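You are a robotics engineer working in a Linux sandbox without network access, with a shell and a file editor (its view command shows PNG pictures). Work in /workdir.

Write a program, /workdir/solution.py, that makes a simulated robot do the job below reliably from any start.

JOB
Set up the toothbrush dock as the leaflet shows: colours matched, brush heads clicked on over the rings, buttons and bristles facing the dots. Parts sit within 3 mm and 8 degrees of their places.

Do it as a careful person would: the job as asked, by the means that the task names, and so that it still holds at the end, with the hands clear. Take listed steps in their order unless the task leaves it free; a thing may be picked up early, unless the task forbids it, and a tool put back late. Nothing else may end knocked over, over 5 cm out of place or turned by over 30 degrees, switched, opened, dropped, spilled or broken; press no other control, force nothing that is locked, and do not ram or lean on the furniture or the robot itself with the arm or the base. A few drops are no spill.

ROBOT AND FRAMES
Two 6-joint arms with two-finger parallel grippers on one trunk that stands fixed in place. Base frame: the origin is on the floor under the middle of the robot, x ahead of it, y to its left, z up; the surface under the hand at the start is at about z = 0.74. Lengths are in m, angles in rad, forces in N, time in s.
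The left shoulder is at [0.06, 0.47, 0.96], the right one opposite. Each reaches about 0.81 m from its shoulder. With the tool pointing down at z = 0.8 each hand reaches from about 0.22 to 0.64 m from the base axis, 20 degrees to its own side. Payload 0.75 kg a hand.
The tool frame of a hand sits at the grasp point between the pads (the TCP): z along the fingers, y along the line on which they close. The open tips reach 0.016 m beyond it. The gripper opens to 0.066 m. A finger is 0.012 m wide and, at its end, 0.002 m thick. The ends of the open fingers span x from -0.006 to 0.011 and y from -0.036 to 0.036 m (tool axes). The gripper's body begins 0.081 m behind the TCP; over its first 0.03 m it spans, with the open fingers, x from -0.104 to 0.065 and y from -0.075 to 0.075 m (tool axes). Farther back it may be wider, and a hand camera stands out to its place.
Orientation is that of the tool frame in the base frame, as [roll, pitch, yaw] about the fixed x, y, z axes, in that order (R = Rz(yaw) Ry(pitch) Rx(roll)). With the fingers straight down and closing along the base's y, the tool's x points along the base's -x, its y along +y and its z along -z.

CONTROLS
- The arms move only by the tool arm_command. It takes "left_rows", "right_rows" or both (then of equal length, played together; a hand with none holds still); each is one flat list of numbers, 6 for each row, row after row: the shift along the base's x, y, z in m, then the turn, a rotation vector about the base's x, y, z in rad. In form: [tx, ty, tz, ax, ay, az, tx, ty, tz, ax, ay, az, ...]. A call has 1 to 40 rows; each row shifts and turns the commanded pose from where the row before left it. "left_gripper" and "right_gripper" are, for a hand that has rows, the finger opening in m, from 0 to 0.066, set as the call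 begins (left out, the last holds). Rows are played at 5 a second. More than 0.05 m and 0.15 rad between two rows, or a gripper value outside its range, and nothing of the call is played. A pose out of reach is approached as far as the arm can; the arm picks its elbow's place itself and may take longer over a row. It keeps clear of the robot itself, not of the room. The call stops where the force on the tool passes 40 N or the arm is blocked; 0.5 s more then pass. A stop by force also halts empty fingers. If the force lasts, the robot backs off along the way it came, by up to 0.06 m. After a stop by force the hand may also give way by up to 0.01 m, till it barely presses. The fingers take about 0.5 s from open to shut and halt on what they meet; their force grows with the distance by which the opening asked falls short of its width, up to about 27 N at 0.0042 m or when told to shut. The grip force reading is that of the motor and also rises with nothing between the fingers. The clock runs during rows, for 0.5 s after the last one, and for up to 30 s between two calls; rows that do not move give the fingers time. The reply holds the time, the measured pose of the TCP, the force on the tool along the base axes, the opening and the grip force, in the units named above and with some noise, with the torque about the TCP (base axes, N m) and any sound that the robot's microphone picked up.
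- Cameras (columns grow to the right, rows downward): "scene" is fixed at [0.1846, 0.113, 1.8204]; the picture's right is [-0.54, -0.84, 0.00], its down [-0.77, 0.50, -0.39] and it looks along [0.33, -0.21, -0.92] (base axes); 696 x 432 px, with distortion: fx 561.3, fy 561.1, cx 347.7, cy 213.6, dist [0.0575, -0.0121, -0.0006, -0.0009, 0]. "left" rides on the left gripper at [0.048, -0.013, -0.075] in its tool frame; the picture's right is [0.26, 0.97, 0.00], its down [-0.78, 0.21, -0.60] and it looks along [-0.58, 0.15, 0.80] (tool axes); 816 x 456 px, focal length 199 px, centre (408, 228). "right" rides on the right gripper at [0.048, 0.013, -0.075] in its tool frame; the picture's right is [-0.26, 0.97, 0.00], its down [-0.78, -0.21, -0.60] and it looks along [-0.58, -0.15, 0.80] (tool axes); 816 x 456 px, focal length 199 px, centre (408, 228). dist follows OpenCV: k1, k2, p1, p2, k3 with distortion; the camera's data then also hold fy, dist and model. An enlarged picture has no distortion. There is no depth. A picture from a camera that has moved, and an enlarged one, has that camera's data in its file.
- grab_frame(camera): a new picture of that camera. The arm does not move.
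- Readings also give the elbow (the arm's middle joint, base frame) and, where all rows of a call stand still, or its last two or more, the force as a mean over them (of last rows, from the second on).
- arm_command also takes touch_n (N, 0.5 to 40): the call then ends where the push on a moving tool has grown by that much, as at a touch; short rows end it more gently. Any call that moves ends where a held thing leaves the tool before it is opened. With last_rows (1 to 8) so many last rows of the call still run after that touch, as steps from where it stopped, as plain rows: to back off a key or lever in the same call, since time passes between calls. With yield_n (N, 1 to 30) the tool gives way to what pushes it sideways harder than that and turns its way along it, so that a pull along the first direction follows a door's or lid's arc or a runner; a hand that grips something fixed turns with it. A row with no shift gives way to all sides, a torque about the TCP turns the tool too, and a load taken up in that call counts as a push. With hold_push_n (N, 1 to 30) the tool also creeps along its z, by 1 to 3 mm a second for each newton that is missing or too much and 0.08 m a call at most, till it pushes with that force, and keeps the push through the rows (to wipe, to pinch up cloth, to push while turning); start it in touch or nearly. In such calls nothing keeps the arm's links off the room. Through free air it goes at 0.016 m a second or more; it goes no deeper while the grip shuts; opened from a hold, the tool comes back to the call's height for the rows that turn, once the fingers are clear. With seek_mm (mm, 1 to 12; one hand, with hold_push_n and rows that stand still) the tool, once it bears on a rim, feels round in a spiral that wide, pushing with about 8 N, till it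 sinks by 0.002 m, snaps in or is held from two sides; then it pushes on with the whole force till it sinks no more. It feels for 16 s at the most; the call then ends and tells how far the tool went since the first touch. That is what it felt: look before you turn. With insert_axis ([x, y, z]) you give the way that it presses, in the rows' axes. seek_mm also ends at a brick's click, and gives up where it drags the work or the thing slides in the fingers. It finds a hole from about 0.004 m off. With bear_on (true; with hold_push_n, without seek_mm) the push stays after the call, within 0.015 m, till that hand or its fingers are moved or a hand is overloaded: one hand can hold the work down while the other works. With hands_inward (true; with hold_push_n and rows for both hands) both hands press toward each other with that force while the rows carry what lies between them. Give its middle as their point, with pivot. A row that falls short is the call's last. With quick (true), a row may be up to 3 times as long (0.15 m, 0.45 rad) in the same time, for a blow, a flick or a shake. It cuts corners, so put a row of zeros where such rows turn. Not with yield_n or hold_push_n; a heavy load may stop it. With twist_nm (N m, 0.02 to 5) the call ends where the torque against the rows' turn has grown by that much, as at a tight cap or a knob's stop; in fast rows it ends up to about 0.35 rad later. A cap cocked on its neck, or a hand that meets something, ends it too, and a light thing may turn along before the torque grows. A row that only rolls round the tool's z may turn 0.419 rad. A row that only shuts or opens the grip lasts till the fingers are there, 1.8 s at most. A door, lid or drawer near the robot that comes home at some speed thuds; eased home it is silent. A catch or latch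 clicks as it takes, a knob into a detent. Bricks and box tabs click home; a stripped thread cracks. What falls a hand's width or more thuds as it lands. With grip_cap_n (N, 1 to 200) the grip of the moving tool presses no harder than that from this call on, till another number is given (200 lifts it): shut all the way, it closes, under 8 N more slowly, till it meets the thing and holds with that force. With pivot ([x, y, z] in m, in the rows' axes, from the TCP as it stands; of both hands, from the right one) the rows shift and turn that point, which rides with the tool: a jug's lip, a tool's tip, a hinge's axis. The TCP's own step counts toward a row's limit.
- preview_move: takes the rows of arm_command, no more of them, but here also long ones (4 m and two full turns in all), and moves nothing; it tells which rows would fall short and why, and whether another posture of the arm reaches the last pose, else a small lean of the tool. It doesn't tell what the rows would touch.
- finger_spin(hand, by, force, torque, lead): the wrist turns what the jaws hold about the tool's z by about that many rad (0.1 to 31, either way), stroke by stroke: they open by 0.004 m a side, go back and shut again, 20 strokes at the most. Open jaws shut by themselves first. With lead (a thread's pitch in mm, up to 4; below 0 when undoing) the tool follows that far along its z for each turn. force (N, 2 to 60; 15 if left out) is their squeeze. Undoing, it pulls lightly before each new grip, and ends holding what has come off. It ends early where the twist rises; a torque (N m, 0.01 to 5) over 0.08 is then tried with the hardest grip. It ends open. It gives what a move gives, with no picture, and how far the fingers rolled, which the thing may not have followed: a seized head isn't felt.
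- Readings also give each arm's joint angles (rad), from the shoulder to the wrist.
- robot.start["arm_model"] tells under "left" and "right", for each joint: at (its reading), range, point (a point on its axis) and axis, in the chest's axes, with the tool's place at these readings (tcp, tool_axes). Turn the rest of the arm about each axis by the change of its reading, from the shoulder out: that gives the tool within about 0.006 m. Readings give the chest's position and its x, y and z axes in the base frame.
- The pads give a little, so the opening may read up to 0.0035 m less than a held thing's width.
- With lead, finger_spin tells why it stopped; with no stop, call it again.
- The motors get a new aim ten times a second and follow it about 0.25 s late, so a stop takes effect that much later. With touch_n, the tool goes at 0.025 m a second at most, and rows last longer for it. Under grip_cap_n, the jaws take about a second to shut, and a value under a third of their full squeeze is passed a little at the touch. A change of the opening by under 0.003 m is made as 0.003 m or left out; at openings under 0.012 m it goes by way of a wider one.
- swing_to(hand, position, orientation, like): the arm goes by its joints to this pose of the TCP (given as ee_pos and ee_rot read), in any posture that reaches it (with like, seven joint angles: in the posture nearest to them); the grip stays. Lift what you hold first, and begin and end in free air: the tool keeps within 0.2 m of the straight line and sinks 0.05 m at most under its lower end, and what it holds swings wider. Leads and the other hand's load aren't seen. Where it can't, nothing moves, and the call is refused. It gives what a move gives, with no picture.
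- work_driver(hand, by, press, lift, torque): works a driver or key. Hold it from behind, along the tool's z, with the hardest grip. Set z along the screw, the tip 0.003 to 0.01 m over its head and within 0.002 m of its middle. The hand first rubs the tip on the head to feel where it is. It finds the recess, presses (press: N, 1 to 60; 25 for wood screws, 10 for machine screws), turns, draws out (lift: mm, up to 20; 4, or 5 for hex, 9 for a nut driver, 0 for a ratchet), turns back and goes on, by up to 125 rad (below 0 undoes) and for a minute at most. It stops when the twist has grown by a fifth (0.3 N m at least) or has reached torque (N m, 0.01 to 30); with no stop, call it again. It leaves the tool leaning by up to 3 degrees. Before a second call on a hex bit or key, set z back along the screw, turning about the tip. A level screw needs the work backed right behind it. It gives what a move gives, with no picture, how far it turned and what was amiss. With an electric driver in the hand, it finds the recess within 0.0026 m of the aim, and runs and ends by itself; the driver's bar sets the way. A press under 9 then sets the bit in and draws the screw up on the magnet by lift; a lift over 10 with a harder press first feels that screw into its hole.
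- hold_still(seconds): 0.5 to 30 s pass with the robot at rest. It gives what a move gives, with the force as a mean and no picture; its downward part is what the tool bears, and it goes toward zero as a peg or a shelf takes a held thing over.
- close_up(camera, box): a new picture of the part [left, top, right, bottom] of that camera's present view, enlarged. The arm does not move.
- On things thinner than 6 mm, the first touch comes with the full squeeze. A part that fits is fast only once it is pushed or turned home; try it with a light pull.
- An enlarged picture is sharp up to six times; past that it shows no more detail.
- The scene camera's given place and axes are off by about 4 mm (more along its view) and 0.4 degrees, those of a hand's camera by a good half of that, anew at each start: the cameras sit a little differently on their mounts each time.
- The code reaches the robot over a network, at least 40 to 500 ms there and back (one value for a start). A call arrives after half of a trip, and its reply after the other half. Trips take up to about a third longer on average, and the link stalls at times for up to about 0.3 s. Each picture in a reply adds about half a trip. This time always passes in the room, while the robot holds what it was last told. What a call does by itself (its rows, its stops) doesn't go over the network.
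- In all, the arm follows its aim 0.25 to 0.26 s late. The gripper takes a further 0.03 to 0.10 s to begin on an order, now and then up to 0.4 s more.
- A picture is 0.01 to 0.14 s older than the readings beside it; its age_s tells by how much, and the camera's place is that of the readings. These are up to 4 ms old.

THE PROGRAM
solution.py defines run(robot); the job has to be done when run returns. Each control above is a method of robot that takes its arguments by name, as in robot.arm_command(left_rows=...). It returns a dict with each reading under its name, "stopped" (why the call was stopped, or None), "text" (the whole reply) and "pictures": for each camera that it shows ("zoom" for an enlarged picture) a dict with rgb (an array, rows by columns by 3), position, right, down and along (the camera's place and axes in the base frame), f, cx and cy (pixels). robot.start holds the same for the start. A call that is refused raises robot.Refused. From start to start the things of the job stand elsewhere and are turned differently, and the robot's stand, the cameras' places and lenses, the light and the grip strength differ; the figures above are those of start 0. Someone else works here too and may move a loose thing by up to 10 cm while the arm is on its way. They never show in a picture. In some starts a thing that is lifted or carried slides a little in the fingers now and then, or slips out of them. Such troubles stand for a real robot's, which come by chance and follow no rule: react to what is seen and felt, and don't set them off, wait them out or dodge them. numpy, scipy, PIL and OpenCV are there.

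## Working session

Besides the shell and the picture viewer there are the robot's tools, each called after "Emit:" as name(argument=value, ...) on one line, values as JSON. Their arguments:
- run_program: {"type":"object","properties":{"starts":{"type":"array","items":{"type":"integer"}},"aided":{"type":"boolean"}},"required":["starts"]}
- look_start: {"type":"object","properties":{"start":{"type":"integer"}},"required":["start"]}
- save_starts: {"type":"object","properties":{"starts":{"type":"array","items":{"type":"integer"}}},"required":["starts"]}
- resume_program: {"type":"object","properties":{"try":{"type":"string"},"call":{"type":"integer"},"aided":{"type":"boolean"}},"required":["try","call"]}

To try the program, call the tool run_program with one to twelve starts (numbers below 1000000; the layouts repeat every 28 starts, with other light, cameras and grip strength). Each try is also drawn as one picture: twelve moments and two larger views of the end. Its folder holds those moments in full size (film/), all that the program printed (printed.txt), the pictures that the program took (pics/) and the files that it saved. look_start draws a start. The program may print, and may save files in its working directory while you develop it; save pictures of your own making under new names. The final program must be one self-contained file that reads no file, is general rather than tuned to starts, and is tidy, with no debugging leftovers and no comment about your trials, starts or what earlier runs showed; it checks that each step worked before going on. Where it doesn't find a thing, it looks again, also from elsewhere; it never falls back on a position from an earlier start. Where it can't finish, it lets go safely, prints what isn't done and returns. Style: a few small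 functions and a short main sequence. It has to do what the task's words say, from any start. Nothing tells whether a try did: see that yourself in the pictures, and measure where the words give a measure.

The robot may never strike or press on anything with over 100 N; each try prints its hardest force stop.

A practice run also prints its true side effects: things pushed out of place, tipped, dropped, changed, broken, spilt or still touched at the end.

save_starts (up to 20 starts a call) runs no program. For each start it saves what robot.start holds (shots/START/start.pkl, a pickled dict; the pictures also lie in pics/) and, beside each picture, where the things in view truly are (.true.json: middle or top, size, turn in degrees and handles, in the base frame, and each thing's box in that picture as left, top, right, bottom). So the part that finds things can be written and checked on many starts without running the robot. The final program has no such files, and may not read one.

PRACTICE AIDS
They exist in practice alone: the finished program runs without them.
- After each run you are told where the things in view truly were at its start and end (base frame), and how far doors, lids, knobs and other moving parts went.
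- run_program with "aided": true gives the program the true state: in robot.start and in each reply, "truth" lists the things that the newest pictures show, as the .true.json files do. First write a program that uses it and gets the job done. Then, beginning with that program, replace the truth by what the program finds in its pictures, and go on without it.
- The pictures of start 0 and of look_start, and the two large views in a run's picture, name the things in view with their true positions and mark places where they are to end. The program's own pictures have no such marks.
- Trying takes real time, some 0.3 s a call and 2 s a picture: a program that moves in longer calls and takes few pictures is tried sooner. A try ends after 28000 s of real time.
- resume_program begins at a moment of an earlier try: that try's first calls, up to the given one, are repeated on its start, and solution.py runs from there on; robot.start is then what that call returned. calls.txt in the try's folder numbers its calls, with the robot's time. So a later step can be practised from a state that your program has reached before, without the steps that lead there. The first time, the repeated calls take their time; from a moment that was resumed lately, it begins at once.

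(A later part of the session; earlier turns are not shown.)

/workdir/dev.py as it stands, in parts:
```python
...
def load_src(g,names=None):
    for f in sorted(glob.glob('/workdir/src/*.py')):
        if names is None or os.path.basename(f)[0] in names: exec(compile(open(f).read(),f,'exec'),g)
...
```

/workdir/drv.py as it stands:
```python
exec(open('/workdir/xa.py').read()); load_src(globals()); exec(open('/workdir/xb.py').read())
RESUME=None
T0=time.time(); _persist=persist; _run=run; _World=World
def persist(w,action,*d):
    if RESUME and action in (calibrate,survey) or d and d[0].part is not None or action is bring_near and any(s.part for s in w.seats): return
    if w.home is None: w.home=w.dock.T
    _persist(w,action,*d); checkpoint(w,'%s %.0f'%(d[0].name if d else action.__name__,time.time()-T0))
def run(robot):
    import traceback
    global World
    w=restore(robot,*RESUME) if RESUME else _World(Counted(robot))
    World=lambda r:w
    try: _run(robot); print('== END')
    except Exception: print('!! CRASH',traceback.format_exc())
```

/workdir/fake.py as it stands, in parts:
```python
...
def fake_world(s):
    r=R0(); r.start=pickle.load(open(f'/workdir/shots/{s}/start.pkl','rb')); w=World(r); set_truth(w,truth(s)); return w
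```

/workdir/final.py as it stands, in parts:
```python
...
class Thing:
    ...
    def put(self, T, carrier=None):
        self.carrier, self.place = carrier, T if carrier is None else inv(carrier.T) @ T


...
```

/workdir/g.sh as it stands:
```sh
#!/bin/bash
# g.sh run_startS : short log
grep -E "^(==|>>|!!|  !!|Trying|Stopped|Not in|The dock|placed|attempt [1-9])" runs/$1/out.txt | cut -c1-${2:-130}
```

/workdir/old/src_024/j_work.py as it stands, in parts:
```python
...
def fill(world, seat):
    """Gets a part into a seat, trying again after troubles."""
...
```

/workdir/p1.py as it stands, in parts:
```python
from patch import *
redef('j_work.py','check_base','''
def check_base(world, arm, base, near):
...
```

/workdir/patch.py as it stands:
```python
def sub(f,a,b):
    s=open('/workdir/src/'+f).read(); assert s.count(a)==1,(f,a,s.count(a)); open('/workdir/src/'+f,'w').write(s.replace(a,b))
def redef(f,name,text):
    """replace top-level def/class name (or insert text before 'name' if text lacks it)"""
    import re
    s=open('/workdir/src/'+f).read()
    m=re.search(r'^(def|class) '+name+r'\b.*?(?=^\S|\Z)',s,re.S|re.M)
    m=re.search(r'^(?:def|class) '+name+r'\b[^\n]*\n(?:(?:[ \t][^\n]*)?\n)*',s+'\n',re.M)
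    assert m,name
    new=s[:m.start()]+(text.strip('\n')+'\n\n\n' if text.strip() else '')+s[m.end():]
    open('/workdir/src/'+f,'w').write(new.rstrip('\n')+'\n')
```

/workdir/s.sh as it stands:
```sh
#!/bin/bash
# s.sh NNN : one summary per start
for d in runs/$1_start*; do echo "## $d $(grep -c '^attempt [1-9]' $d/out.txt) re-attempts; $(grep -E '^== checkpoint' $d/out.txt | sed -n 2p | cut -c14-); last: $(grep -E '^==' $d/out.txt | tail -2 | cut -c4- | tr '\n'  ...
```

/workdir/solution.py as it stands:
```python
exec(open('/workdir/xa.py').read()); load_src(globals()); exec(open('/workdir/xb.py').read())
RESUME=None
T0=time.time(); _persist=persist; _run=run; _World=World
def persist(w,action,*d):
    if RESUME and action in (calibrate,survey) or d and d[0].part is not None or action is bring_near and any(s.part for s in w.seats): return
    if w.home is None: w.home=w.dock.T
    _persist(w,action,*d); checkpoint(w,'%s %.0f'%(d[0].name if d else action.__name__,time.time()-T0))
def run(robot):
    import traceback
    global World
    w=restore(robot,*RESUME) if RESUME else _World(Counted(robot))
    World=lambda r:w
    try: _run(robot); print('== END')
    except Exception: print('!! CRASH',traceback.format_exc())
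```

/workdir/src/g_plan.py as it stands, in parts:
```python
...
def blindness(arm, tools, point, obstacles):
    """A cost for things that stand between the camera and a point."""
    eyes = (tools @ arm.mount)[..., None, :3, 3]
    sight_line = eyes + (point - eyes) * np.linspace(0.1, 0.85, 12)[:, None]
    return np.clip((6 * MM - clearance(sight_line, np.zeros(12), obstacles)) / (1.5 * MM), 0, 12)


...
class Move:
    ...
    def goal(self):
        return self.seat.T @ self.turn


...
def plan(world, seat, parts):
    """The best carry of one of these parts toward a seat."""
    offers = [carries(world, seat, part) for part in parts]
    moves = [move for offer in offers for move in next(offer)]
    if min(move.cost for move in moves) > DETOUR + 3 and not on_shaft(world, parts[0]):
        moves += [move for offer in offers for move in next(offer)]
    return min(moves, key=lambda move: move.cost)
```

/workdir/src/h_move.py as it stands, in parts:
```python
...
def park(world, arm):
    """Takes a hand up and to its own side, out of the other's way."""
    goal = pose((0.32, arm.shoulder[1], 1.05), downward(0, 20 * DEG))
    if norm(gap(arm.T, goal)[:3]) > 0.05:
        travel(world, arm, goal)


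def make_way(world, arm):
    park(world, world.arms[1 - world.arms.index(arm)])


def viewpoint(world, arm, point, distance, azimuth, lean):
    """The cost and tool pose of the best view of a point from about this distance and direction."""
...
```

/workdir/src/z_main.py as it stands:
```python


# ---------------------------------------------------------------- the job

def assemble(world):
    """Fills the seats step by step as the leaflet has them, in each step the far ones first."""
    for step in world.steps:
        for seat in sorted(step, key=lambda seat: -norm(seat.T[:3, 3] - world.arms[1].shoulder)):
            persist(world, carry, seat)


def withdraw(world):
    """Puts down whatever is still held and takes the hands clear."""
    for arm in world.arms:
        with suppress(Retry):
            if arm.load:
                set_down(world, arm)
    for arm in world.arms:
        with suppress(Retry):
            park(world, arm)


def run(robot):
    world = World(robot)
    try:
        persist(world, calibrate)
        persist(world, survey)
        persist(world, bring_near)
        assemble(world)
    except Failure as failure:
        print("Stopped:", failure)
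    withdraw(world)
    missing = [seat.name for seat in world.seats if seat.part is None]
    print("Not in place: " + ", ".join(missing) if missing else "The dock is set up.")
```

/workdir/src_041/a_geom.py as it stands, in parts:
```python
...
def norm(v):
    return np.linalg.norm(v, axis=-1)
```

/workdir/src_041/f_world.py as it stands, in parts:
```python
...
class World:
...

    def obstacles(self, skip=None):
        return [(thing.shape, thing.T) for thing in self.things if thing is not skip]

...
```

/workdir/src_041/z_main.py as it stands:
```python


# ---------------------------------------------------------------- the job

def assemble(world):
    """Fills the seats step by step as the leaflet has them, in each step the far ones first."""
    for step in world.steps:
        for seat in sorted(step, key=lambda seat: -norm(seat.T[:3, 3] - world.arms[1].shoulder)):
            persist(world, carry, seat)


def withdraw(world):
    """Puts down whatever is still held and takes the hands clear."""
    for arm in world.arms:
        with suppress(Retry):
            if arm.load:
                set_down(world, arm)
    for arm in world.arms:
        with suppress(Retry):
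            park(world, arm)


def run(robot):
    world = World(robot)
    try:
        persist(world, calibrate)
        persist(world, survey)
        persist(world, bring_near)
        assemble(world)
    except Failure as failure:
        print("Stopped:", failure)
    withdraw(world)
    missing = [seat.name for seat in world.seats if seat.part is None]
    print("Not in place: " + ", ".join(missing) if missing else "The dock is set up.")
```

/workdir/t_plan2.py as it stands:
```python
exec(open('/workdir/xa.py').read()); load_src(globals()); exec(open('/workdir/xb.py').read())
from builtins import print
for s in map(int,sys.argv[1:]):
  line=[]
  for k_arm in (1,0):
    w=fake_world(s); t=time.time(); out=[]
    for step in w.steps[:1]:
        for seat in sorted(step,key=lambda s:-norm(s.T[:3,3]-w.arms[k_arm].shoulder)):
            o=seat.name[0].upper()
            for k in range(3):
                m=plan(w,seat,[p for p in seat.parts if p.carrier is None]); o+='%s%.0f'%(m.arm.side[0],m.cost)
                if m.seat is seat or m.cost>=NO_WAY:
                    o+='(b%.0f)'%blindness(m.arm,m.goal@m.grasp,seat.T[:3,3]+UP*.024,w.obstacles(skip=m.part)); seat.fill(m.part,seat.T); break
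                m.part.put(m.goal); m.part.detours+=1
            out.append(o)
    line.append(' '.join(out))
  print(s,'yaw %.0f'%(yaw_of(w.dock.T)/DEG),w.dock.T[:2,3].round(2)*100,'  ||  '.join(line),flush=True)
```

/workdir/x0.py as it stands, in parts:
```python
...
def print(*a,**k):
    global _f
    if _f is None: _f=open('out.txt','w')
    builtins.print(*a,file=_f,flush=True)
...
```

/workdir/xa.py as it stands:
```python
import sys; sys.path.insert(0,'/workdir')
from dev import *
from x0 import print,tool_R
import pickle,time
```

```bash
cd /workdir && sed -i 's/for k_arm in (1,0):/for k_arm in (0,):/' t_plan2.py && (python3 t_plan2.py 0 1 2 3 4 5 8 9 11 12 > p1b.txt 2>&1 &) ; timeout 575 python3 t_plan2.py 14 15 17 18 21 22 24 25 26 27 > p2b.txt 2>&1; sleep 5; cat p1.txt | tail -1; cat p1b.txt p2b.txt
```

```text
20 yaw 125 [ 56. -12.] Tl9r0(b0) Pl14r5(b0) Yl9r0(b0) Bl14r5(b0)  ||  Tl9r0(b0) Pl14r5(b0) Bl14r5(b0) Yl13l3(b0)
0 yaw 63 [52. -7.] Tl9r0(b0) Pl13r2(b0) Bl13r4(b0) Yl17l8(b0)
1 yaw -1 [48. -9.] Yl10r0(b0) Bl10r0(b0) Pl10r0(b0) Tl8(b0)
2 yaw -26 [49. -4.] Yl10r0(b0) Bl4(b0) Pl0(b0) Tl0(b0)
3 yaw -7 [ 45. -10.] Yl10r0(b0) Bl10r0(b0) Pl2(b0) Tl1(b0)
4 yaw -157 [45. -4.] Tl1(b0) Pl8(b0) Bl5(b0) Yl5(b0)
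5 yaw 177 [42. -4.] Tl5(b0) Pl11r1(b0) Bl5(b0) Yl0(b0)
8 yaw 3 [50.  6.] Yl3(b0) Bl1(b0) Pl0(b0) Tl0(b0)
9 yaw 15 [46. -5.] Yl10r0(b0) Bl10(b0) Pl10r0(b0) Tl6(b0)
11 yaw 53 [39. -6.] Tl7(b0) Pl12r3(b0) Bl4(b0) Yl2(b0)
14 yaw 24 [44. -7.] Yl10r0(b0) Bl9(b0) Pl10r0(b0) Tl10r0(b0)
15 yaw 34 [53. -8.] Yl10r0(b0) Bl10r0(b0) Pl9r0(b0) Tl10r0(b0)
17 yaw -175 [45. -6.] Tl10r0(b0) Pl10r0(b0) Br4(b0) Yl5(b0)
18 yaw -2 [54.  3.] Yl11(b0) Bl4(b0) Pl0(b0) Tl1(b0)
21 yaw 109 [47. 15.] Tl1(b0) Pl0(b0) Bl0(b0) Yl0(b0)
22 yaw -5 [46. -1.] Yl6(b0) Bl3(b0) Pl0(b0) Tl0(b0)
24 yaw 68 [42. -9.] Tl9r0(b0) Pl13r1(b0) Bl13r4(b0) Yl11l2(b0)
25 yaw -1 [45.  3.] Yl2(b0) Bl1(b0) Pl0(b0) Tl0(b0)
26 yaw -6 [50.  5.] Yl3(b0) Bl1(b0) Pl1(b0) Tl0(b0)
27 yaw -137 [42. -4.] Yl4(b0) Bl5(b0) Pl5(b0) Tl5(b0)
```

```bash
cd /workdir && python3 - <<'E'
exec(open('patch.py').read())
sub('z_main.py','''def assemble(world):''','''def remoteness(world, seat):
    """How far a seat is from the arm that is likely to fill it."""
    move = plan(world, seat, seat.parts[:1])
    arm = move.arm if move.seat is seat else world.other(move.arm)
    return norm(seat.T[:3, 3] - arm.shoulder)


def assemble(world):''')
sub('z_main.py',"sorted(step, key=lambda seat: -norm(seat.T[:3, 3] - world.arms[1].shoulder))","sorted(step, key=lambda seat: -remoteness(world, seat))")
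sub('f_world.py','''    def obstacles(self, skip=None):''','''    def other(self, arm):
        return self.arms[1 - self.arms.index(arm)]

    def obstacles(self, skip=None):''')
sub('h_move.py','''def make_way(world, arm):
    park(world, world.arms[1 - world.arms.index(arm)])


''','')
import re
for f in ('h_move.py','j_work.py','k_dock.py'):
    s=open('src/'+f).read().replace('make_way(world, arm)','park(world, world.other(arm))'); open('src/'+f,'w').write(s)
E
cat > t_plan3.py <<'E'
exec(open('/workdir/xa.py').read()); load_src(globals()); exec(open('/workdir/xb.py').read())
from builtins import print
for s in map(int,sys.argv[1:]):
    w=fake_world(s); t=time.time(); out=[]
    for step in w.steps:
        for seat in sorted(step,key=lambda s:-remoteness(w,s)):
            o=seat.name[0].upper()
            for k in range(3):
                m=plan(w,seat,[p for p in seat.parts if p.carrier is None]); o+='%s%.0f'%(m.arm.side[0],m.cost)
                if m.seat is seat or m.cost>=NO_WAY:
                    b=blindness(m.arm,m.goal@m.grasp,seat.T[:3,3]+UP*(seat.depth+.004),w.obstacles(skip=m.part)); o+='(b%.0f)'%b if b>.5 else ''; seat.fill(m.part,seat.T); break
                m.part.put(m.goal); m.part.detours+=1
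            out.append(o)
        out.append('|')
    print(s,' '.join(out),'%.0fs'%(time.time()-t),flush=True)
E
grep -n make_way src/*.py; (python3 t_plan3.py 19 6 13 20 0 1 2 3 4 5 8 9 11 12 > p1.txt 2>&1 &) ; python3 t_plan3.py 16 10 23 7 14 15 17 18 21 22 24 25 26 27 > p2.txt 2>&1; sleep 60; cat p1.txt p2.txt | sort -n
```

```text
Still running in the background as job /tmp/bash_jobs.1000/3cff99658e39 (pid 12966).
```

```bash
cd /workdir && sleep 500; cat p1.txt p2.txt | sort -n
```

```text
0 Yl10r0 Bl10r0 Pl10r0 Tl10r0 | Yr2 Br2 Pr5 Tr2 | Yr6 Br5 Pr4 Tr2 | Br10l1 Tl16r1 | 189s
1 Tl5 Yl9r0 Bl10r1 Pl12r2 | Yr2 Br2 Pr3 Tr2 | Yr2 Br2 Pr2 Tr2 | Br3 Tl1 | 129s
2 Bl4 Yl14r5 Pl0 Tl0 | Yr2 Br2 Pr3 Tr2 | Yr2 Br2 Pr2 Tr2 | Br5 Tl1 | 72s
3 Tl1 Yl10r0 Bl10r1 Pl11(b7) | Yr3 Br7 Pr2 Tr2 | Yr2 Br2 Pr2 Tr2 | Br1 Tr1 | 125s
4 Tl1 Pl8 Bl5 Yl5 | Tr3 Pr2 Br2 Yr2 | Tr4 Pr2 Br2 Yr2 | Tl5 Br0 | 50s
5 Tl5 Pl11r1 Bl5 Yl0 | Tr2 Pr2 Br2 Yr2 | Tr2 Pr2 Br2 Yr2 | Tr7 Br0 | 67s
6 Bl5 Tl2 Pl9 Yl9r0 | Tr3 Pr2 Br2 Yr2 | Pr3 Tr13l4 Br2 Yr2 | Tl1 Br1 | 74s
7 Yl7 Bl11 Tl2 Pl12r3 | Yr3 Br2 Pr2 Tr2 | Yr5 Br3 Pr2 Tr2 | Br10l1 Tl3 | 69s
8 Yl3 Bl1 Pl0 Tl0 | Yr4 Br3 Pr3 Tr2 | Yr6 Br4 Pr4 Tr3 | Br49l40 Tl1 | 53s
9 Bl6 Tl3 Yl14r4 Pl11r2 | Yr2 Br4 Pr3 Tr2 | Yr2 Br2 Pr2 Tr2 | Br8 Tl1 | 116s
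10 Bl6 Tl2 Pl9 Yl9r0 | Tr4 Pr3 Br2 Yr2 | Pr4 Tr12l3 Br3 Yr2 | Tl1 Br0 | 75s
11 Tl7 Bl2 Yl5 Pl14l5 | Yr6 Br5 Pr2 Tr2 | Yr2 Br2 Pr2 Tr2 | Tl5 Br10l0 | 89s
12 Yl10r0 Bl9r0 Pl9r0 Tl10r0 | Yr3 Br2 Pr2 Tr2 | Yr7 Br4 Pr3 Tr2 | Br17l8 Tr2 | 135s
13 Yl4 Bl3 Pl0 Tl0 | Tr2 Pr2 Br7 Yr2 | Tr3 Pr3 Br3 Yr2 | Br1 Tl1 | 38s
14 Bl6 Yl12r2 Pl10r0 Tl10r0 | Yr2 Br2 Pr2 Tr2 | Yr3 Br2 Pr2 Tr2 | Br10 Tl1 | 156s
15 Yl10r0 Bl10r0 Pl9r0 Tl10r0 | Yr3 Br4 Pr2 Tr2 | Yr5 Br3 Pr2 Tr2 | Br19l9 Tr4 | 171s
16 Tl2 Pl16r5 Bl14r5 Yl14r5 | Tr2 Pr4 Br2 Yr4 | Tr3 Pr3 Br3 Yr4 | Tl1 Br0 | 103s
17 Bl2 Yl8 Tl11r1 Pl10 | Tr2 Pr2 Br2 Yr2 | Tr2 Pr2 Br2 Yr2 | Tl86r77 Br0 | 93s
18 Yl11 Bl4 Pl0 Tl1 | Yr7 Br4 Pr3 Tr6 | Yr7 Br5 Pr4 Tr2 | Br1002 Tl1 | 44s
19 Pl12r1 Tl2 Bl14r5 Yl12r3 | Tr3 Pr2 Br2 Yr2 | Tr4 Pr3 Br3 Yr3 | Tl1 Br0 | 103s
20 Tl9r0 Pl14r5 Yl9r0 Bl14r5 | Tr2 Pr3 Yr4 Br2 | Tr3 Pr3 Yr3 Br7 | Br1 Tr1 | 137s
21 Tl1 Pl0 Bl0 Yl0 | Pr4 Tr3 Bl6 Yl2 | Tr12l2 Pr11l2 Br11l2 Yr11l2 | Tl10 Br9l0 | 108s
22 Yl6 Bl3 Pl0 Tl0 | Yr2 Br3 Pr2 Tr2 | Yr2 Br2 Pr2 Tr2 | Br3 Tl1 | 50s
23 Pl4 Tl0 Bl10r0 Yl10r0 | Tr3 Pr2 Br6 Yr3 | Tr2 Pr2 Br2 Yr2 | Tl1 Br28 | 91s
24 Yl10r0 Bl10r0 Pl10r0 Tl10r0 | Yr2 Br2 Pr2 Tr2 | Yr2 Br2 Pr2 Tr2 | Br10l0 Tl10r1 | 178s
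25 Yl2 Bl1 Pl0 Tl0 | Yr3 Br3 Pr2 Tr2 | Yr3 Br2 Pr2 Tr2 | Br8 Tl1 | 51s
26 Yl3 Bl1 Pl1 Tl0 | Yr8 Br3 Pr3 Tr2 | Yr5 Br4 Pr4 Tr3 | Br1000(b4) Tl1 | 49s
27 Yl4 Bl5 Pl5 Tl5 | Tr3 Pr2 Br2 Yr3 | Tr4 Pr3 Br2 Yr2 | Tl1 Br0 | 49s
```

```bash
cd /workdir && python3 - <<'E'
exec(open('patch.py').read())
redef('z_main.py','remoteness','''
def effort(world, seats):
    """What it would cost to fill these seats in this order."""
    now, total = {part: part.T for seat in seats for part in seat.parts}, 0
    for seat in seats:
        move = plan(world, seat, [part for part in seat.parts if part.carrier is None])
        move.part.put(seat.T, seat.base)
        total += move.cost
    for part, T in now.items():
        part.put(T)
    return total
''')
redef('z_main.py','assemble','''
def assemble(world):
    """Fills the seats step by step as the leaflet has them, in each step working from the far end toward one of the arms."""
    for step in world.steps:
        orders = [sorted(step, key=lambda seat: -norm(seat.T[:3, 3] - arm.shoulder)) for arm in world.arms[::-1]]
        for seat in orders[0] if orders[0] == orders[1] else min(orders, key=lambda order: effort(world, order)):
            persist(world, carry, seat)
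''')
E
cat src/z_main.py | head -30; cp drv.py solution.py; python3 build.py
```

```text
# ---------------------------------------------------------------- the job

def effort(world, seats):
    """What it would cost to fill these seats in this order."""
    now, total = {part: part.T for seat in seats for part in seat.parts}, 0
    for seat in seats:
        move = plan(world, seat, [part for part in seat.parts if part.carrier is None])
        move.part.put(seat.T, seat.base)
        total += move.cost
    for part, T in now.items():
        part.put(T)
    return total


def assemble(world):
    """Fills the seats step by step as the leaflet has them, in each step working from the far end toward one of the arms."""
    for step in world.steps:
        orders = [sorted(step, key=lambda seat: -norm(seat.T[:3, 3] - arm.shoulder)) for arm in world.arms[::-1]]
        for seat in orders[0] if orders[0] == orders[1] else min(orders, key=lambda order: effort(world, order)):
            persist(world, carry, seat)


def withdraw(world):
    """Puts down whatever is still held and takes the hands clear."""
    for arm in world.arms:
        with suppress(Retry):
            if arm.load:
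                set_down(world, arm)
unused local proposals score
1911 lines; longest 150
```

Emit:
run_program(starts=[75,69,100,107,90,104], aided=true)

```text
start 75: the program ran to its end; ended at 1186 s after 769 calls; force stops 0; side effects: none; picture: runs/042_start75/film.png
truly, at the start (base frame, m): toothbrush dock middle [0.542, -0.062, 0.761], turned -75.0 degrees; teal toothbrush handle middle [0.52, 0.27, 0.82], turned -90.0 degrees; teal marker ring middle [0.34, -0.402, 0.744], turned 170.0 degrees; pink toothbrush handle middle [0.59, 0.16, 0.82], turned -90.0 degrees; pink marker ring middle [0.529, -0.555, 0.744], turned -53.0 degrees; blue toothbrush handle middle [0.52, 0.16, 0.82], turned -90.0 degrees; blue marker ring middle [0.376, -0.159, 0.744], turned -156.0 degrees; yellow toothbrush handle middle [0.59, 0.27, 0.82], turned -90.0 degrees; yellow marker ring middle [0.399, -0.547, 0.744], turned -41.0 degrees; rinse beaker middle [0.618, -0.364, 0.786], turned 1.0 degrees; sand timer middle [0.4, 0.24, 0.785], turned 25.0 degrees; brush head middle [0.532, -0.345, 0.785], turned -91.0 degrees; brush head middle [0.531, -0.389, 0.785], turned -91.0 degrees; brush head middle [0.53, -0.433, 0.785], turned -91.0 degrees; brush head middle [0.529, -0.477, 0.785], turned -91.0 degrees; brush head tray middle [0.528, -0.411, 0.749], turned -91.0 degrees
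truly, at the end (base frame, m): toothbrush dock middle [0.542, -0.062, 0.761], turned -75.0 degrees; teal toothbrush handle middle [0.527, 0.023, 0.837], turned -75.0 degrees; teal marker ring middle [0.527, 0.023, 0.891], turned -53.0 degrees; pink toothbrush handle middle [0.538, -0.02, 0.837], turned -75.0 degrees; pink marker ring middle [0.537, -0.019, 0.891], turned -85.0 degrees; blue toothbrush handle middle [0.549, -0.062, 0.837], turned -76.0 degrees; blue marker ring middle [0.549, -0.062, 0.891], turned -51.0 degrees; yellow toothbrush handle middle [0.56, -0.105, 0.837], turned -76.0 degrees; yellow marker ring middle [0.559, -0.105, 0.891], turned 125.0 degrees; rinse beaker middle [0.571, -0.168, 0.803], turned 23.0 degrees; sand timer middle [0.516, 0.062, 0.802], turned 129.0 degrees; brush head middle [0.558, -0.105, 0.935], turned -75.0 degrees; brush head middle [0.547, -0.063, 0.935], turned -74.0 degrees; brush head middle [0.536, -0.02, 0.935], turned -73.0 degrees; brush head middle [0.525, 0.022, 0.935], turned -72.0 degrees; brush head tray middle [0.528, -0.412, 0.749], turned -91.0 degrees

start 69: the program ran to its end; ended at 1021 s after 744 calls; force stops 0; side effects: none; picture: runs/042_start69/film.png
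truly, at the start (base frame, m): toothbrush dock middle [0.446, -0.031, 0.761], turned -58.0 degrees; teal toothbrush handle middle [0.464, 0.322, 0.82], turned -82.0 degrees; teal marker ring middle [0.465, -0.502, 0.744], turned 113.0 degrees; pink toothbrush handle middle [0.549, 0.223, 0.82], turned -82.0 degrees; pink marker ring middle [0.344, -0.337, 0.744], turned -176.0 degrees; blue toothbrush handle middle [0.479, 0.213, 0.82], turned -82.0 degrees; blue marker ring middle [0.398, -0.326, 0.749], turned 81.0 degrees; yellow toothbrush handle middle [0.533, 0.332, 0.82], turned -82.0 degrees; yellow marker ring middle [0.477, -0.337, 0.749], turned 6.0 degrees; rinse beaker middle [0.663, -0.225, 0.781], turned -168.0 degrees; sand timer middle [0.458, 0.283, 0.785], turned -162.0 degrees; brush head middle [0.518, -0.299, 0.785], turned -90.0 degrees; brush head middle [0.518, -0.343, 0.785], turned -90.0 degrees; brush head middle [0.518, -0.387, 0.785], turned -90.0 degrees; brush head middle [0.518, -0.431, 0.785], turned -90.0 degrees; brush head tray middle [0.515, -0.365, 0.749], turned -90.0 degrees
truly, at the end (base frame, m): toothbrush dock middle [0.446, -0.031, 0.761], turned -58.0 degrees; teal toothbrush handle middle [0.405, 0.045, 0.837], turned -58.0 degrees; pink toothbrush handle middle [0.429, 0.008, 0.837], turned -58.0 degrees; pink marker ring middle [0.429, 0.008, 0.891], turned -45.0 degrees; blue toothbrush handle middle [0.452, -0.03, 0.837], turned -59.0 degrees; yellow toothbrush handle middle [0.475, -0.067, 0.837], turned -58.0 degrees; yellow marker ring middle [0.476, -0.067, 0.891], turned 107.0 degrees; rinse beaker middle [0.503, -0.124, 0.803], turned -152.0 degrees; sand timer middle [0.384, 0.079, 0.802], turned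 22.0 degrees; brush head middle [0.474, -0.068, 0.935], turned -56.0 degrees; brush head middle [0.45, -0.031, 0.935], turned -59.0 degrees; brush head middle [0.427, 0.007, 0.935], turned -59.0 degrees; brush head middle [0.403, 0.044, 0.935], turned -59.0 degrees; brush head tray middle [0.515, -0.365, 0.749], turned -90.0 degrees; handle tray middle [0.467, 0.267, 0.748], turned -82.0 degrees

start 100: the program ran to its end; ended at 1338 s after 901 calls; force stops 0; side effects: none; picture: runs/042_start100/film.png
truly, at the start (base frame, m): toothbrush dock middle [0.547, -0.097, 0.761], turned -56.0 degrees; teal toothbrush handle middle [0.52, 0.27, 0.82], turned -90.0 degrees; teal marker ring middle [0.341, -0.404, 0.744], turned -37.0 degrees; pink toothbrush handle middle [0.59, 0.16, 0.82], turned -90.0 degrees; pink marker ring middle [0.523, -0.53, 0.744], turned 107.0 degrees; blue toothbrush handle middle [0.52, 0.16, 0.82], turned -90.0 degrees; blue marker ring middle [0.384, -0.173, 0.744], turned 16.0 degrees; yellow toothbrush handle middle [0.59, 0.27, 0.82], turned -90.0 degrees; yellow marker ring middle [0.679, -0.506, 0.744], turned -123.0 degrees; rinse beaker middle [0.602, -0.346, 0.786], turned 9.0 degrees; sand timer middle [0.361, 0.179, 0.78], turned -28.0 degrees; brush head middle [0.514, -0.348, 0.785], turned -89.0 degrees; brush head middle [0.514, -0.392, 0.785], turned -89.0 degrees; brush head middle [0.515, -0.436, 0.785], turned -89.0 degrees; brush head middle [0.516, -0.48, 0.785], turned -89.0 degrees; handle tray middle [0.515, 0.215, 0.748], turned -90.0 degrees
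truly, at the end (base frame, m): toothbrush dock middle [0.547, -0.097, 0.761], turned -56.0 degrees; teal toothbrush handle middle [0.503, -0.023, 0.837], turned -56.0 degrees; teal marker ring middle [0.503, -0.023, 0.891], turned -112.0 degrees; pink toothbrush handle middle [0.528, -0.059, 0.837], turned -55.0 degrees; pink marker ring middle [0.528, -0.059, 0.891], turned 51.0 degrees; blue toothbrush handle middle [0.553, -0.095, 0.837], turned -55.0 degrees; blue marker ring middle [0.553, -0.095, 0.891], turned 107.0 degrees; yellow toothbrush handle middle [0.578, -0.132, 0.837], turned -55.0 degrees; rinse beaker middle [0.61, -0.188, 0.803], turned 46.0 degrees; sand timer middle [0.48, 0.01, 0.802], turned 81.0 degrees; brush head middle [0.576, -0.133, 0.935], turned -53.0 degrees; brush head middle [0.551, -0.097, 0.935], turned -54.0 degrees; brush head middle [0.527, -0.06, 0.935], turned -52.0 degrees; brush head middle [0.502, -0.024, 0.935], turned -54.0 degrees; brush head tray middle [0.516, -0.414, 0.749], turned -89.0 degrees; handle tray middle [0.515, 0.215, 0.748], turned -90.0 degrees

start 107: the program ran to its end; ended at 1189 s after 902 calls; force stops 0; side effects: none; picture: runs/042_start107/film.png
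truly, at the start (base frame, m): toothbrush dock middle [0.439, -0.116, 0.761], turned -80.0 degrees; teal toothbrush handle middle [0.454, 0.282, 0.82], turned -92.0 degrees; teal marker ring middle [0.363, -0.393, 0.749], turned 130.0 degrees; pink toothbrush handle middle [0.521, 0.17, 0.82], turned -92.0 degrees; pink marker ring middle [0.301, -0.363, 0.744], turned 38.0 degrees; blue toothbrush handle middle [0.451, 0.172, 0.82], turned -92.0 degrees; blue marker ring middle [0.363, -0.323, 0.749], turned 71.0 degrees; yellow toothbrush handle middle [0.524, 0.28, 0.82], turned -92.0 degrees; yellow marker ring middle [0.427, -0.442, 0.749], turned 149.0 degrees; rinse beaker middle [0.738, -0.386, 0.781], turned 176.0 degrees; sand timer middle [0.533, 0.082, 0.78], turned 16.0 degrees; brush head middle [0.468, -0.349, 0.785], turned -90.0 degrees; brush head middle [0.468, -0.393, 0.785], turned -90.0 degrees; brush head middle [0.468, -0.437, 0.785], turned -90.0 degrees; brush head middle [0.468, -0.481, 0.785], turned -90.0 degrees; brush head tray middle [0.465, -0.415, 0.749], turned -90.0 degrees
truly, at the end (base frame, m): toothbrush dock middle [0.439, -0.116, 0.761], turned -80.0 degrees; teal toothbrush handle middle [0.43, -0.03, 0.837], turned -80.0 degrees; teal marker ring middle [0.429, -0.031, 0.891], turned 35.0 degrees; pink toothbrush handle middle [0.438, -0.074, 0.837], turned -80.0 degrees; pink marker ring middle [0.438, -0.074, 0.891], turned 153.0 degrees; blue toothbrush handle middle [0.446, -0.117, 0.837], turned -79.0 degrees; blue marker ring middle [0.446, -0.118, 0.891], turned 19.0 degrees; yellow toothbrush handle middle [0.454, -0.16, 0.837], turned -79.0 degrees; yellow marker ring middle [0.454, -0.16, 0.891], turned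 -122.0 degrees; rinse beaker middle [0.459, -0.224, 0.803], turned -24.0 degrees; sand timer middle [0.422, 0.009, 0.802], turned -5.0 degrees; brush head middle [0.452, -0.161, 0.935], turned -78.0 degrees; brush head middle [0.444, -0.117, 0.935], turned -80.0 degrees; brush head middle [0.436, -0.074, 0.935], turned -80.0 degrees; brush head middle [0.428, -0.031, 0.935], turned -79.0 degrees; brush head tray middle [0.468, -0.418, 0.749], turned -89.0 degrees

start 90: the program ran to its end; ended at 1146 s after 730 calls; force stops 0; side effects: none; picture: runs/042_start90/film.png
truly, at the start (base frame, m): toothbrush dock middle [0.504, -0.084, 0.761], turned -115.0 degrees; teal toothbrush handle middle [0.52, 0.27, 0.82], turned -90.0 degrees; teal marker ring middle [0.367, -0.308, 0.744], turned -11.0 degrees; pink toothbrush handle middle [0.59, 0.16, 0.82], turned -90.0 degrees; pink marker ring middle [0.345, -0.411, 0.744], turned -48.0 degrees; blue toothbrush handle middle [0.52, 0.16, 0.82], turned -90.0 degrees; blue marker ring middle [0.418, -0.273, 0.744], turned -67.0 degrees; yellow toothbrush handle middle [0.59, 0.27, 0.82], turned -90.0 degrees; yellow marker ring middle [0.519, -0.544, 0.744], turned 74.0 degrees; rinse beaker middle [0.678, -0.26, 0.781], turned -168.0 degrees; sand timer middle [0.356, 0.197, 0.78], turned 31.0 degrees; brush head middle [0.518, -0.349, 0.785], turned -90.0 degrees; brush head middle [0.518, -0.393, 0.785], turned -90.0 degrees; brush head middle [0.518, -0.437, 0.785], turned -90.0 degrees; brush head middle [0.518, -0.481, 0.785], turned -90.0 degrees; handle tray middle [0.515, 0.215, 0.748], turned -90.0 degrees
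truly, at the end (base frame, m): toothbrush dock middle [0.504, -0.084, 0.761], turned -115.0 degrees; teal toothbrush handle middle [0.546, -0.009, 0.837], turned -116.0 degrees; teal marker ring middle [0.546, -0.008, 0.891], turned 82.0 degrees; pink toothbrush handle middle [0.527, -0.049, 0.837], turned -115.0 degrees; pink marker ring middle [0.527, -0.049, 0.891], turned -131.0 degrees; blue toothbrush handle middle [0.509, -0.089, 0.837], turned -116.0 degrees; blue marker ring middle [0.509, -0.089, 0.891], turned 75.0 degrees; yellow toothbrush handle middle [0.49, -0.128, 0.837], turned -116.0 degrees; yellow marker ring middle [0.49, -0.128, 0.891], turned 33.0 degrees; rinse beaker middle [0.457, -0.184, 0.803], turned -44.0 degrees; sand timer middle [0.563, 0.028, 0.802], turned -115.0 degrees; brush head middle [0.488, -0.127, 0.936], turned -115.0 degrees; brush head middle [0.507, -0.088, 0.935], turned -114.0 degrees; brush head middle [0.525, -0.048, 0.935], turned -114.0 degrees; brush head middle [0.544, -0.008, 0.935], turned -115.0 degrees; brush head tray middle [0.518, -0.415, 0.749], turned -90.0 degrees

start 104: the program ran to its end; ended at 1334 s after 812 calls; force stops 0; side effects: none; picture: runs/042_start104/film.png
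truly, at the start (base frame, m): toothbrush dock middle [0.559, -0.125, 0.761], turned 125.0 degrees; teal toothbrush handle middle [0.466, 0.277, 0.82], turned -91.0 degrees; teal marker ring middle [0.349, -0.368, 0.744], turned 143.0 degrees; pink toothbrush handle middle [0.533, 0.166, 0.82], turned -91.0 degrees; pink marker ring middle [0.562, -0.471, 0.749], turned -104.0 degrees; blue toothbrush handle middle [0.463, 0.167, 0.82], turned -91.0 degrees; blue marker ring middle [0.383, -0.278, 0.744], turned -135.0 degrees; yellow toothbrush handle middle [0.536, 0.276, 0.82], turned -91.0 degrees; yellow marker ring middle [0.63, -0.479, 0.749], turned 177.0 degrees; rinse beaker middle [0.687, -0.425, 0.781], turned 8.0 degrees; sand timer middle [0.404, 0.076, 0.78], turned -119.0 degrees; brush head middle [0.518, -0.349, 0.785], turned -90.0 degrees; brush head middle [0.518, -0.393, 0.785], turned -90.0 degrees; brush head middle [0.518, -0.437, 0.785], turned -90.0 degrees; brush head middle [0.518, -0.481, 0.785], turned -90.0 degrees; brush head tray middle [0.515, -0.415, 0.749], turned -90.0 degrees
truly, at the end (base frame, m): toothbrush dock middle [0.559, -0.125, 0.761], turned 125.0 degrees; teal toothbrush handle middle [0.604, -0.199, 0.837], turned 127.0 degrees; teal marker ring middle [0.603, -0.199, 0.891], turned 33.0 degrees; pink toothbrush handle middle [0.578, -0.163, 0.837], turned 124.0 degrees; pink marker ring middle [0.578, -0.163, 0.891], turned 64.0 degrees; blue toothbrush handle middle [0.553, -0.127, 0.837], turned 125.0 degrees; blue marker ring middle [0.553, -0.127, 0.891], turned -11.0 degrees; yellow toothbrush handle middle [0.527, -0.091, 0.837], turned 125.0 degrees; yellow marker ring middle [0.527, -0.091, 0.891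], turned -148.0 degrees; rinse beaker middle [0.496, -0.035, 0.803], turned 7.0 degrees; sand timer middle [0.627, -0.232, 0.802], turned -88.0 degrees; brush head middle [0.529, -0.09, 0.935], turned 125.0 degrees; brush head middle [0.554, -0.126, 0.935], turned 125.0 degrees; brush head middle [0.58, -0.162, 0.935], turned 125.0 degrees; brush head middle [0.605, -0.197, 0.935], turned 128.0 degrees; brush head tray middle [0.512, -0.415, 0.749], turned -90.0 degrees
```

```bash
cd /workdir && ./s.sh 042; grep -h "^placed" runs/042_start*/out.txt | awk '{print}' | wc -l; grep -E "^placed.*(yellow ring)" runs/042_start100/out.txt;  grep -E "^placed.*(ring)" runs/042_start69/out.txt
```

```text
## runs/042_start100 12 re-attempts;  103 survey 206; last: checkpoint 900 beaker 2056 END  The dock is set up. 
      1 Trying again: the pink ring does not sit right
## runs/042_start104 2 re-attempts;  87 survey 158; last: checkpoint 811 beaker 2085 END  The dock is set up. 
      2 Trying again: the head does not sit right
## runs/042_start107 12 re-attempts;  87 survey 165; last: checkpoint 901 beaker 1929 END  The dock is set up. 
      1 Trying again: the pink handle does not go in
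      2 Trying again: the head faces another way
## runs/042_start69 6 re-attempts;  94 survey 250; last: checkpoint 743 beaker 1564 END  The dock is set up. 
      1 Trying again: the beaker is not where it was
## runs/042_start75 2 re-attempts;  119 survey 237; last: checkpoint 768 beaker 1761 END  The dock is set up. 
## runs/042_start90 2 re-attempts;  83 survey 173; last: checkpoint 729 beaker 1727 END  The dock is set up. 
99
placed yellow ring yellow ring 0.75 [-0.3 -0.1  0.4  0.6 -3.1  0.1]
placed teal ring teal ring 0.59 [-0.8 -0.3  1.   7.7  6.6 -0.3]
placed pink ring pink ring 0.59 [-0.7  0.   0.6  0.8  2.3 -0.3]
placed blue ring blue ring 0.71 [ 0.1 -0.   0.1 -1.7  4.6  0.3]
placed yellow ring yellow ring 0.63 [-0.5 -0.   1.   7.  -3.4  0.2]
```

View /workdir/runs/042_start69/film.png

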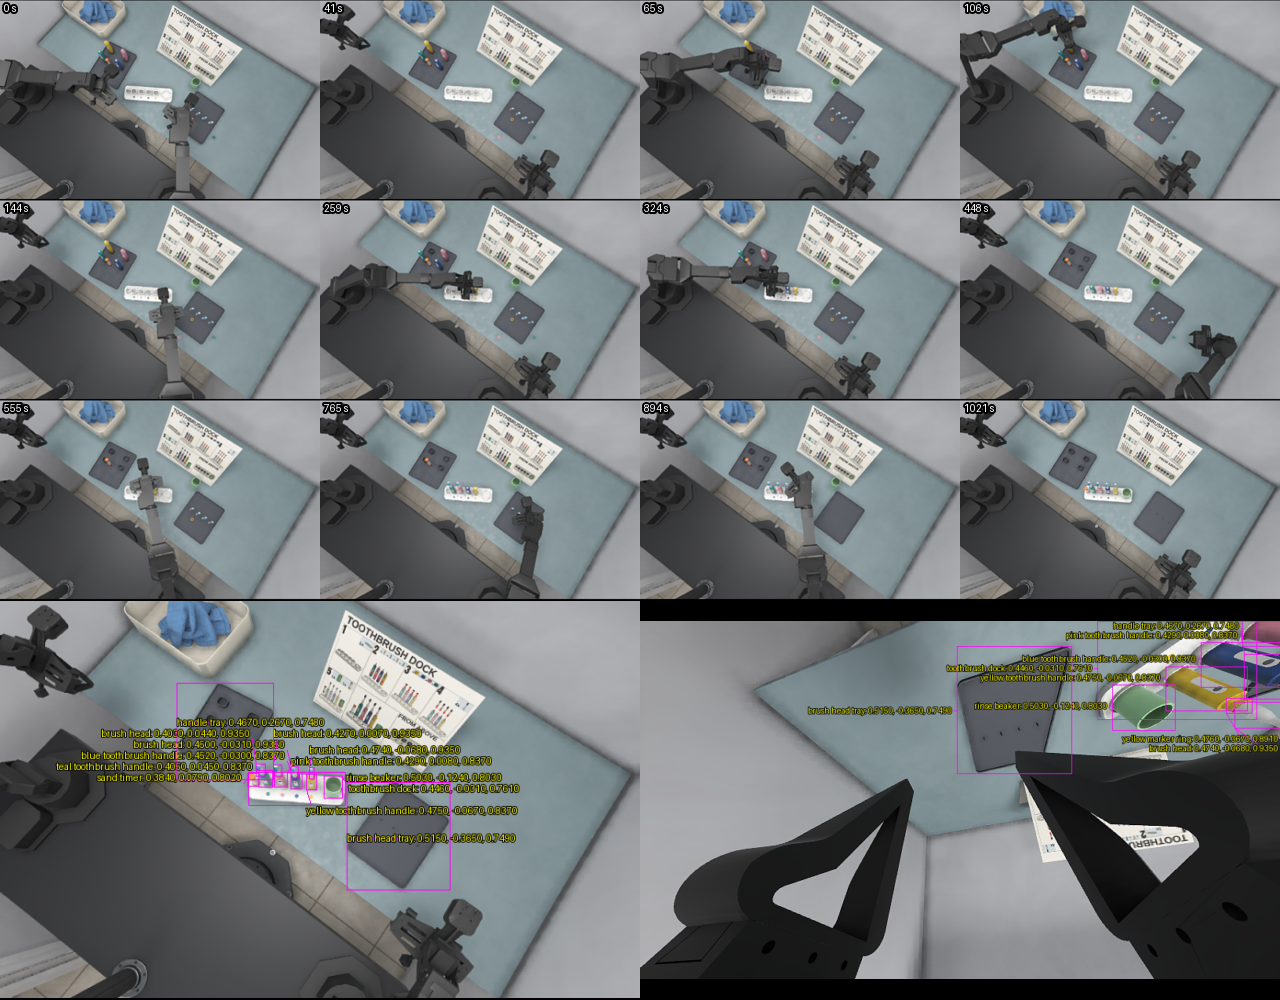

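```bash
cd /workdir && ./g.sh 042_start107 110 | grep -v "^==\|snap" | head -50; echo; ./g.sh 042_start100 110 | grep -v "^==\|snap\|^placed" | head -42
```

```text
>> yellow handle left 10.0 spot [ 1.8  0.  96.7] lean 15
placed yellow handle spot 0.82 [ 2.8 -1.7  0.4  0.3  1.9 14.1]
>> yellow handle right 0.2 yellow handle [ 0.   0.  82.9] lean 30
attempt 1 yellow handle [  0.9  -0.1   0.4   3.   17.  -19. ]
placed yellow handle yellow handle 0.92 [ 0.2  0.1  0.1  1.1 -0.  -3.7]
>> blue handle left 10.0 spot [ 0.   0.  82.9] lean 30
placed blue handle spot 0.86 [ 1.  -2.1 -0.4  5.9 -0.9 -5.6]
>> blue handle right 0.7 blue handle [ 1.8  0.  96.7] lean 15
attempt 1 blue handle [-0.6 -1.3  0.1 -2.4  6.7  1.7]
placed blue handle blue handle 0.79 [-0.1 -0.2  0.1 -4.5  1.4 12.3]
>> pink handle left 1.0 pink handle [-1.2  0.  82.8] lean 40
attempt 1 pink handle [ 0.1 -1.1 23.2 -6.8 -6.4  3.8]
attempt 2 pink handle [  1.5  -7.   19.7 -34.9  -5.2  12.9]
attempt 3 pink handle [ 0.8 -1.9 17.4 -1.5 -2.5  0.8]
attempt 4 pink handle [ 0.5 -1.2 17.4  4.7  0.2  4.4]
attempt 5 pink handle [ 0.5 -1.4 18.6 13.3  3.7  8.3]
attempt 6 pink handle [-0.3 -0.1 17.2 -6.4  2.8 -7.2]
Trying again: the pink handle does not go in
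attempt 1 pink handle [ -0.   -0.3   0.2 -17.    2.7  -9.4]
placed pink handle pink handle 0.73 [-0.4  1.3 -0.2 10.3  0.2  3.8]
>> teal handle left 0.3 teal handle [ 0.   0.  82.9] lean 30
attempt 1 teal handle [ 0.3 -0.4 17.2  3.5 -5.4 -4.4]
attempt 2 teal handle [  0.7  -1.1   2.  -26.1 -23.1   8.9]
placed teal handle teal handle 0.76 [ 0.7 -0.9 -0.2 -3.4 -3.6  8.1]
>> teal ring right 2.5 teal ring [-0.2  0.1 18. ] lean 15
placed teal ring teal ring 0.83 [ 0.3 -0.   0.1  0.7  6.1  0.2]
>> pink ring right 2.4 pink ring [-0.8  2.9 18.4] lean 30
placed pink ring pink ring 0.95 [-0.3 -0.3  0.1  3.5 -3.4  0.1]
>> blue ring right 4.2 blue ring [ 0.   0.3 18. ] lean 15
placed blue ring blue ring 0.70 [-0.3 -0.4  0.3  3.1  8.3 -0.2]
>> yellow ring right 2.6 yellow ring [-2.1  2.1 18.4] lean 30
placed yellow ring yellow ring 0.66 [-0.7 -0.3  0.4 -0.7  2.7 -0. ]
>> teal brush head right 2.5 teal brush head [-0.7  0.7 21.6] lean 15
placed head teal brush head 0.67 [ 0.1  0.  -0.6  5.9 -4.8  0.1]
>> pink brush head right 2.5 pink brush head [-0.7  0.7 21.6] lean 15
placed head pink brush head 0.67 [ 1.1  1.4 -1.6 -3.9  1.3 -0.7]
>> blue brush head right 2.5 blue brush head [-0.7  0.7 21.6] lean 15
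Trying again: the head faces another way
>> blue brush head right 6.0 blue brush head [-0.5 -0.9 21.6] lean 15
Trying again: the head faces another way
>> blue brush head right 3.7 blue brush head [-0.5 -0.9 21.6] lean 15
attempt 1 head [-0.1  0.1 10.1 -7.  25.7 -1.2]
placed head blue brush head 0.52 [ 1.4 -0.2  0.   1.5 -2.  -0. ]
>> yellow brush head right 2.3 yellow brush head [-0.5  0.9 21.6] lean 15
placed head yellow brush head 0.71 [ 0.5  0.5 -2.   3.5 -1.9  0.5]
>> timer left 0.8 timer [-1.2  2.1 82.4] lean 40
placed timer timer 0.82 [ -0.1  -1.4  -0.2 -16.5  -4.    0.4]
>> beaker right 20.3 beaker [ 0.   0.  74.9] lean 30
placed beaker beaker 0.98 [-1.  -0.2 -1.  -9.7  3.8 -0.3]
The dock is set up.

>> yellow handle left 9.9 spot [ 1.8  0.  96.7] lean 15
>> yellow handle right 0.1 yellow handle [ 0.   0.  82.9] lean 30
>> blue handle left 13.7 spot [ 0.   0.  82.9] lean 30
>> blue handle right 4.6 blue handle [  0.    0.  112.9] lean 30
>> pink handle left 2.4 pink handle [-1.2  0.  82.8] lean 40
>> teal handle left 2.9 teal handle [ 0.   0.  96.9] lean 30
>> teal ring right 2.3 teal ring [ 1.5 -2.6 18.4] lean 30
>> pink ring right 8.7 pink ring [-0.  -7.4 16.1] lean 20
attempt 1 pink ring [  2.1  -1.    9.2  10.  -20.4 -10.4]
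attempt 2 pink ring [  3.9  -0.4   9.3   2.4 -15.6   4.5]
attempt 3 pink ring [  4.1  -0.8   9.4 -10.  -31.1  -6.8]
attempt 4 pink ring [  2.1  -0.9   9.    3.9 -20.5  -0.3]
attempt 5 pink ring [  3.4  -1.2   9.5   4.2 -16.8   1.2]
attempt 6 pink ring [ 0.9  0.8  1.  -6.5 -4.5 -0.1]
Trying again: the pink ring does not sit right
>> pink ring right 3.0 pink ring [ 0.8 -2.9 18.4] lean 30
>> blue ring right 2.3 blue ring [-1.5  2.6 18.4] lean 30
>> yellow ring right 4.8 yellow ring [-3.   0.  18.4] lean 30
>> teal brush head right 3.3 teal brush head [ 0.7 -1.3 21.5] lean 30
attempt 1 head [ 0.5  1.2 11.5 -6.7 21.8 14. ]
>> pink brush head right 3.6 pink brush head [ 0.7 -1.3 21.5] lean 30
attempt 1 head [ 0.6  0.7  8.2 16.5 -8.5  1.7]
>> blue brush head right 4.0 blue brush head [ 0.7 -1.3 21.5] lean 30
attempt 1 head [-0.1 -0.2 15.4 16.5 -6.3 12.7]
attempt 2 head [ 0.3 -0.8 15.4 15.9 -0.3  2.3]
attempt 3 head [  0.9   1.    5.6  -2.4 -24.8  -6.7]
>> yellow brush head right 4.3 yellow brush head [ 0.7 -1.3 21.5] lean 30
attempt 1 head [  0.7   1.   10.9 -12.1   1.3  19.7]
>> timer left 0.7 timer [ 2.4  0.6 82.4] lean 40
>> beaker right 0.3 beaker [ 0.   0.  74.9] lean 30
The dock is set up.
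```

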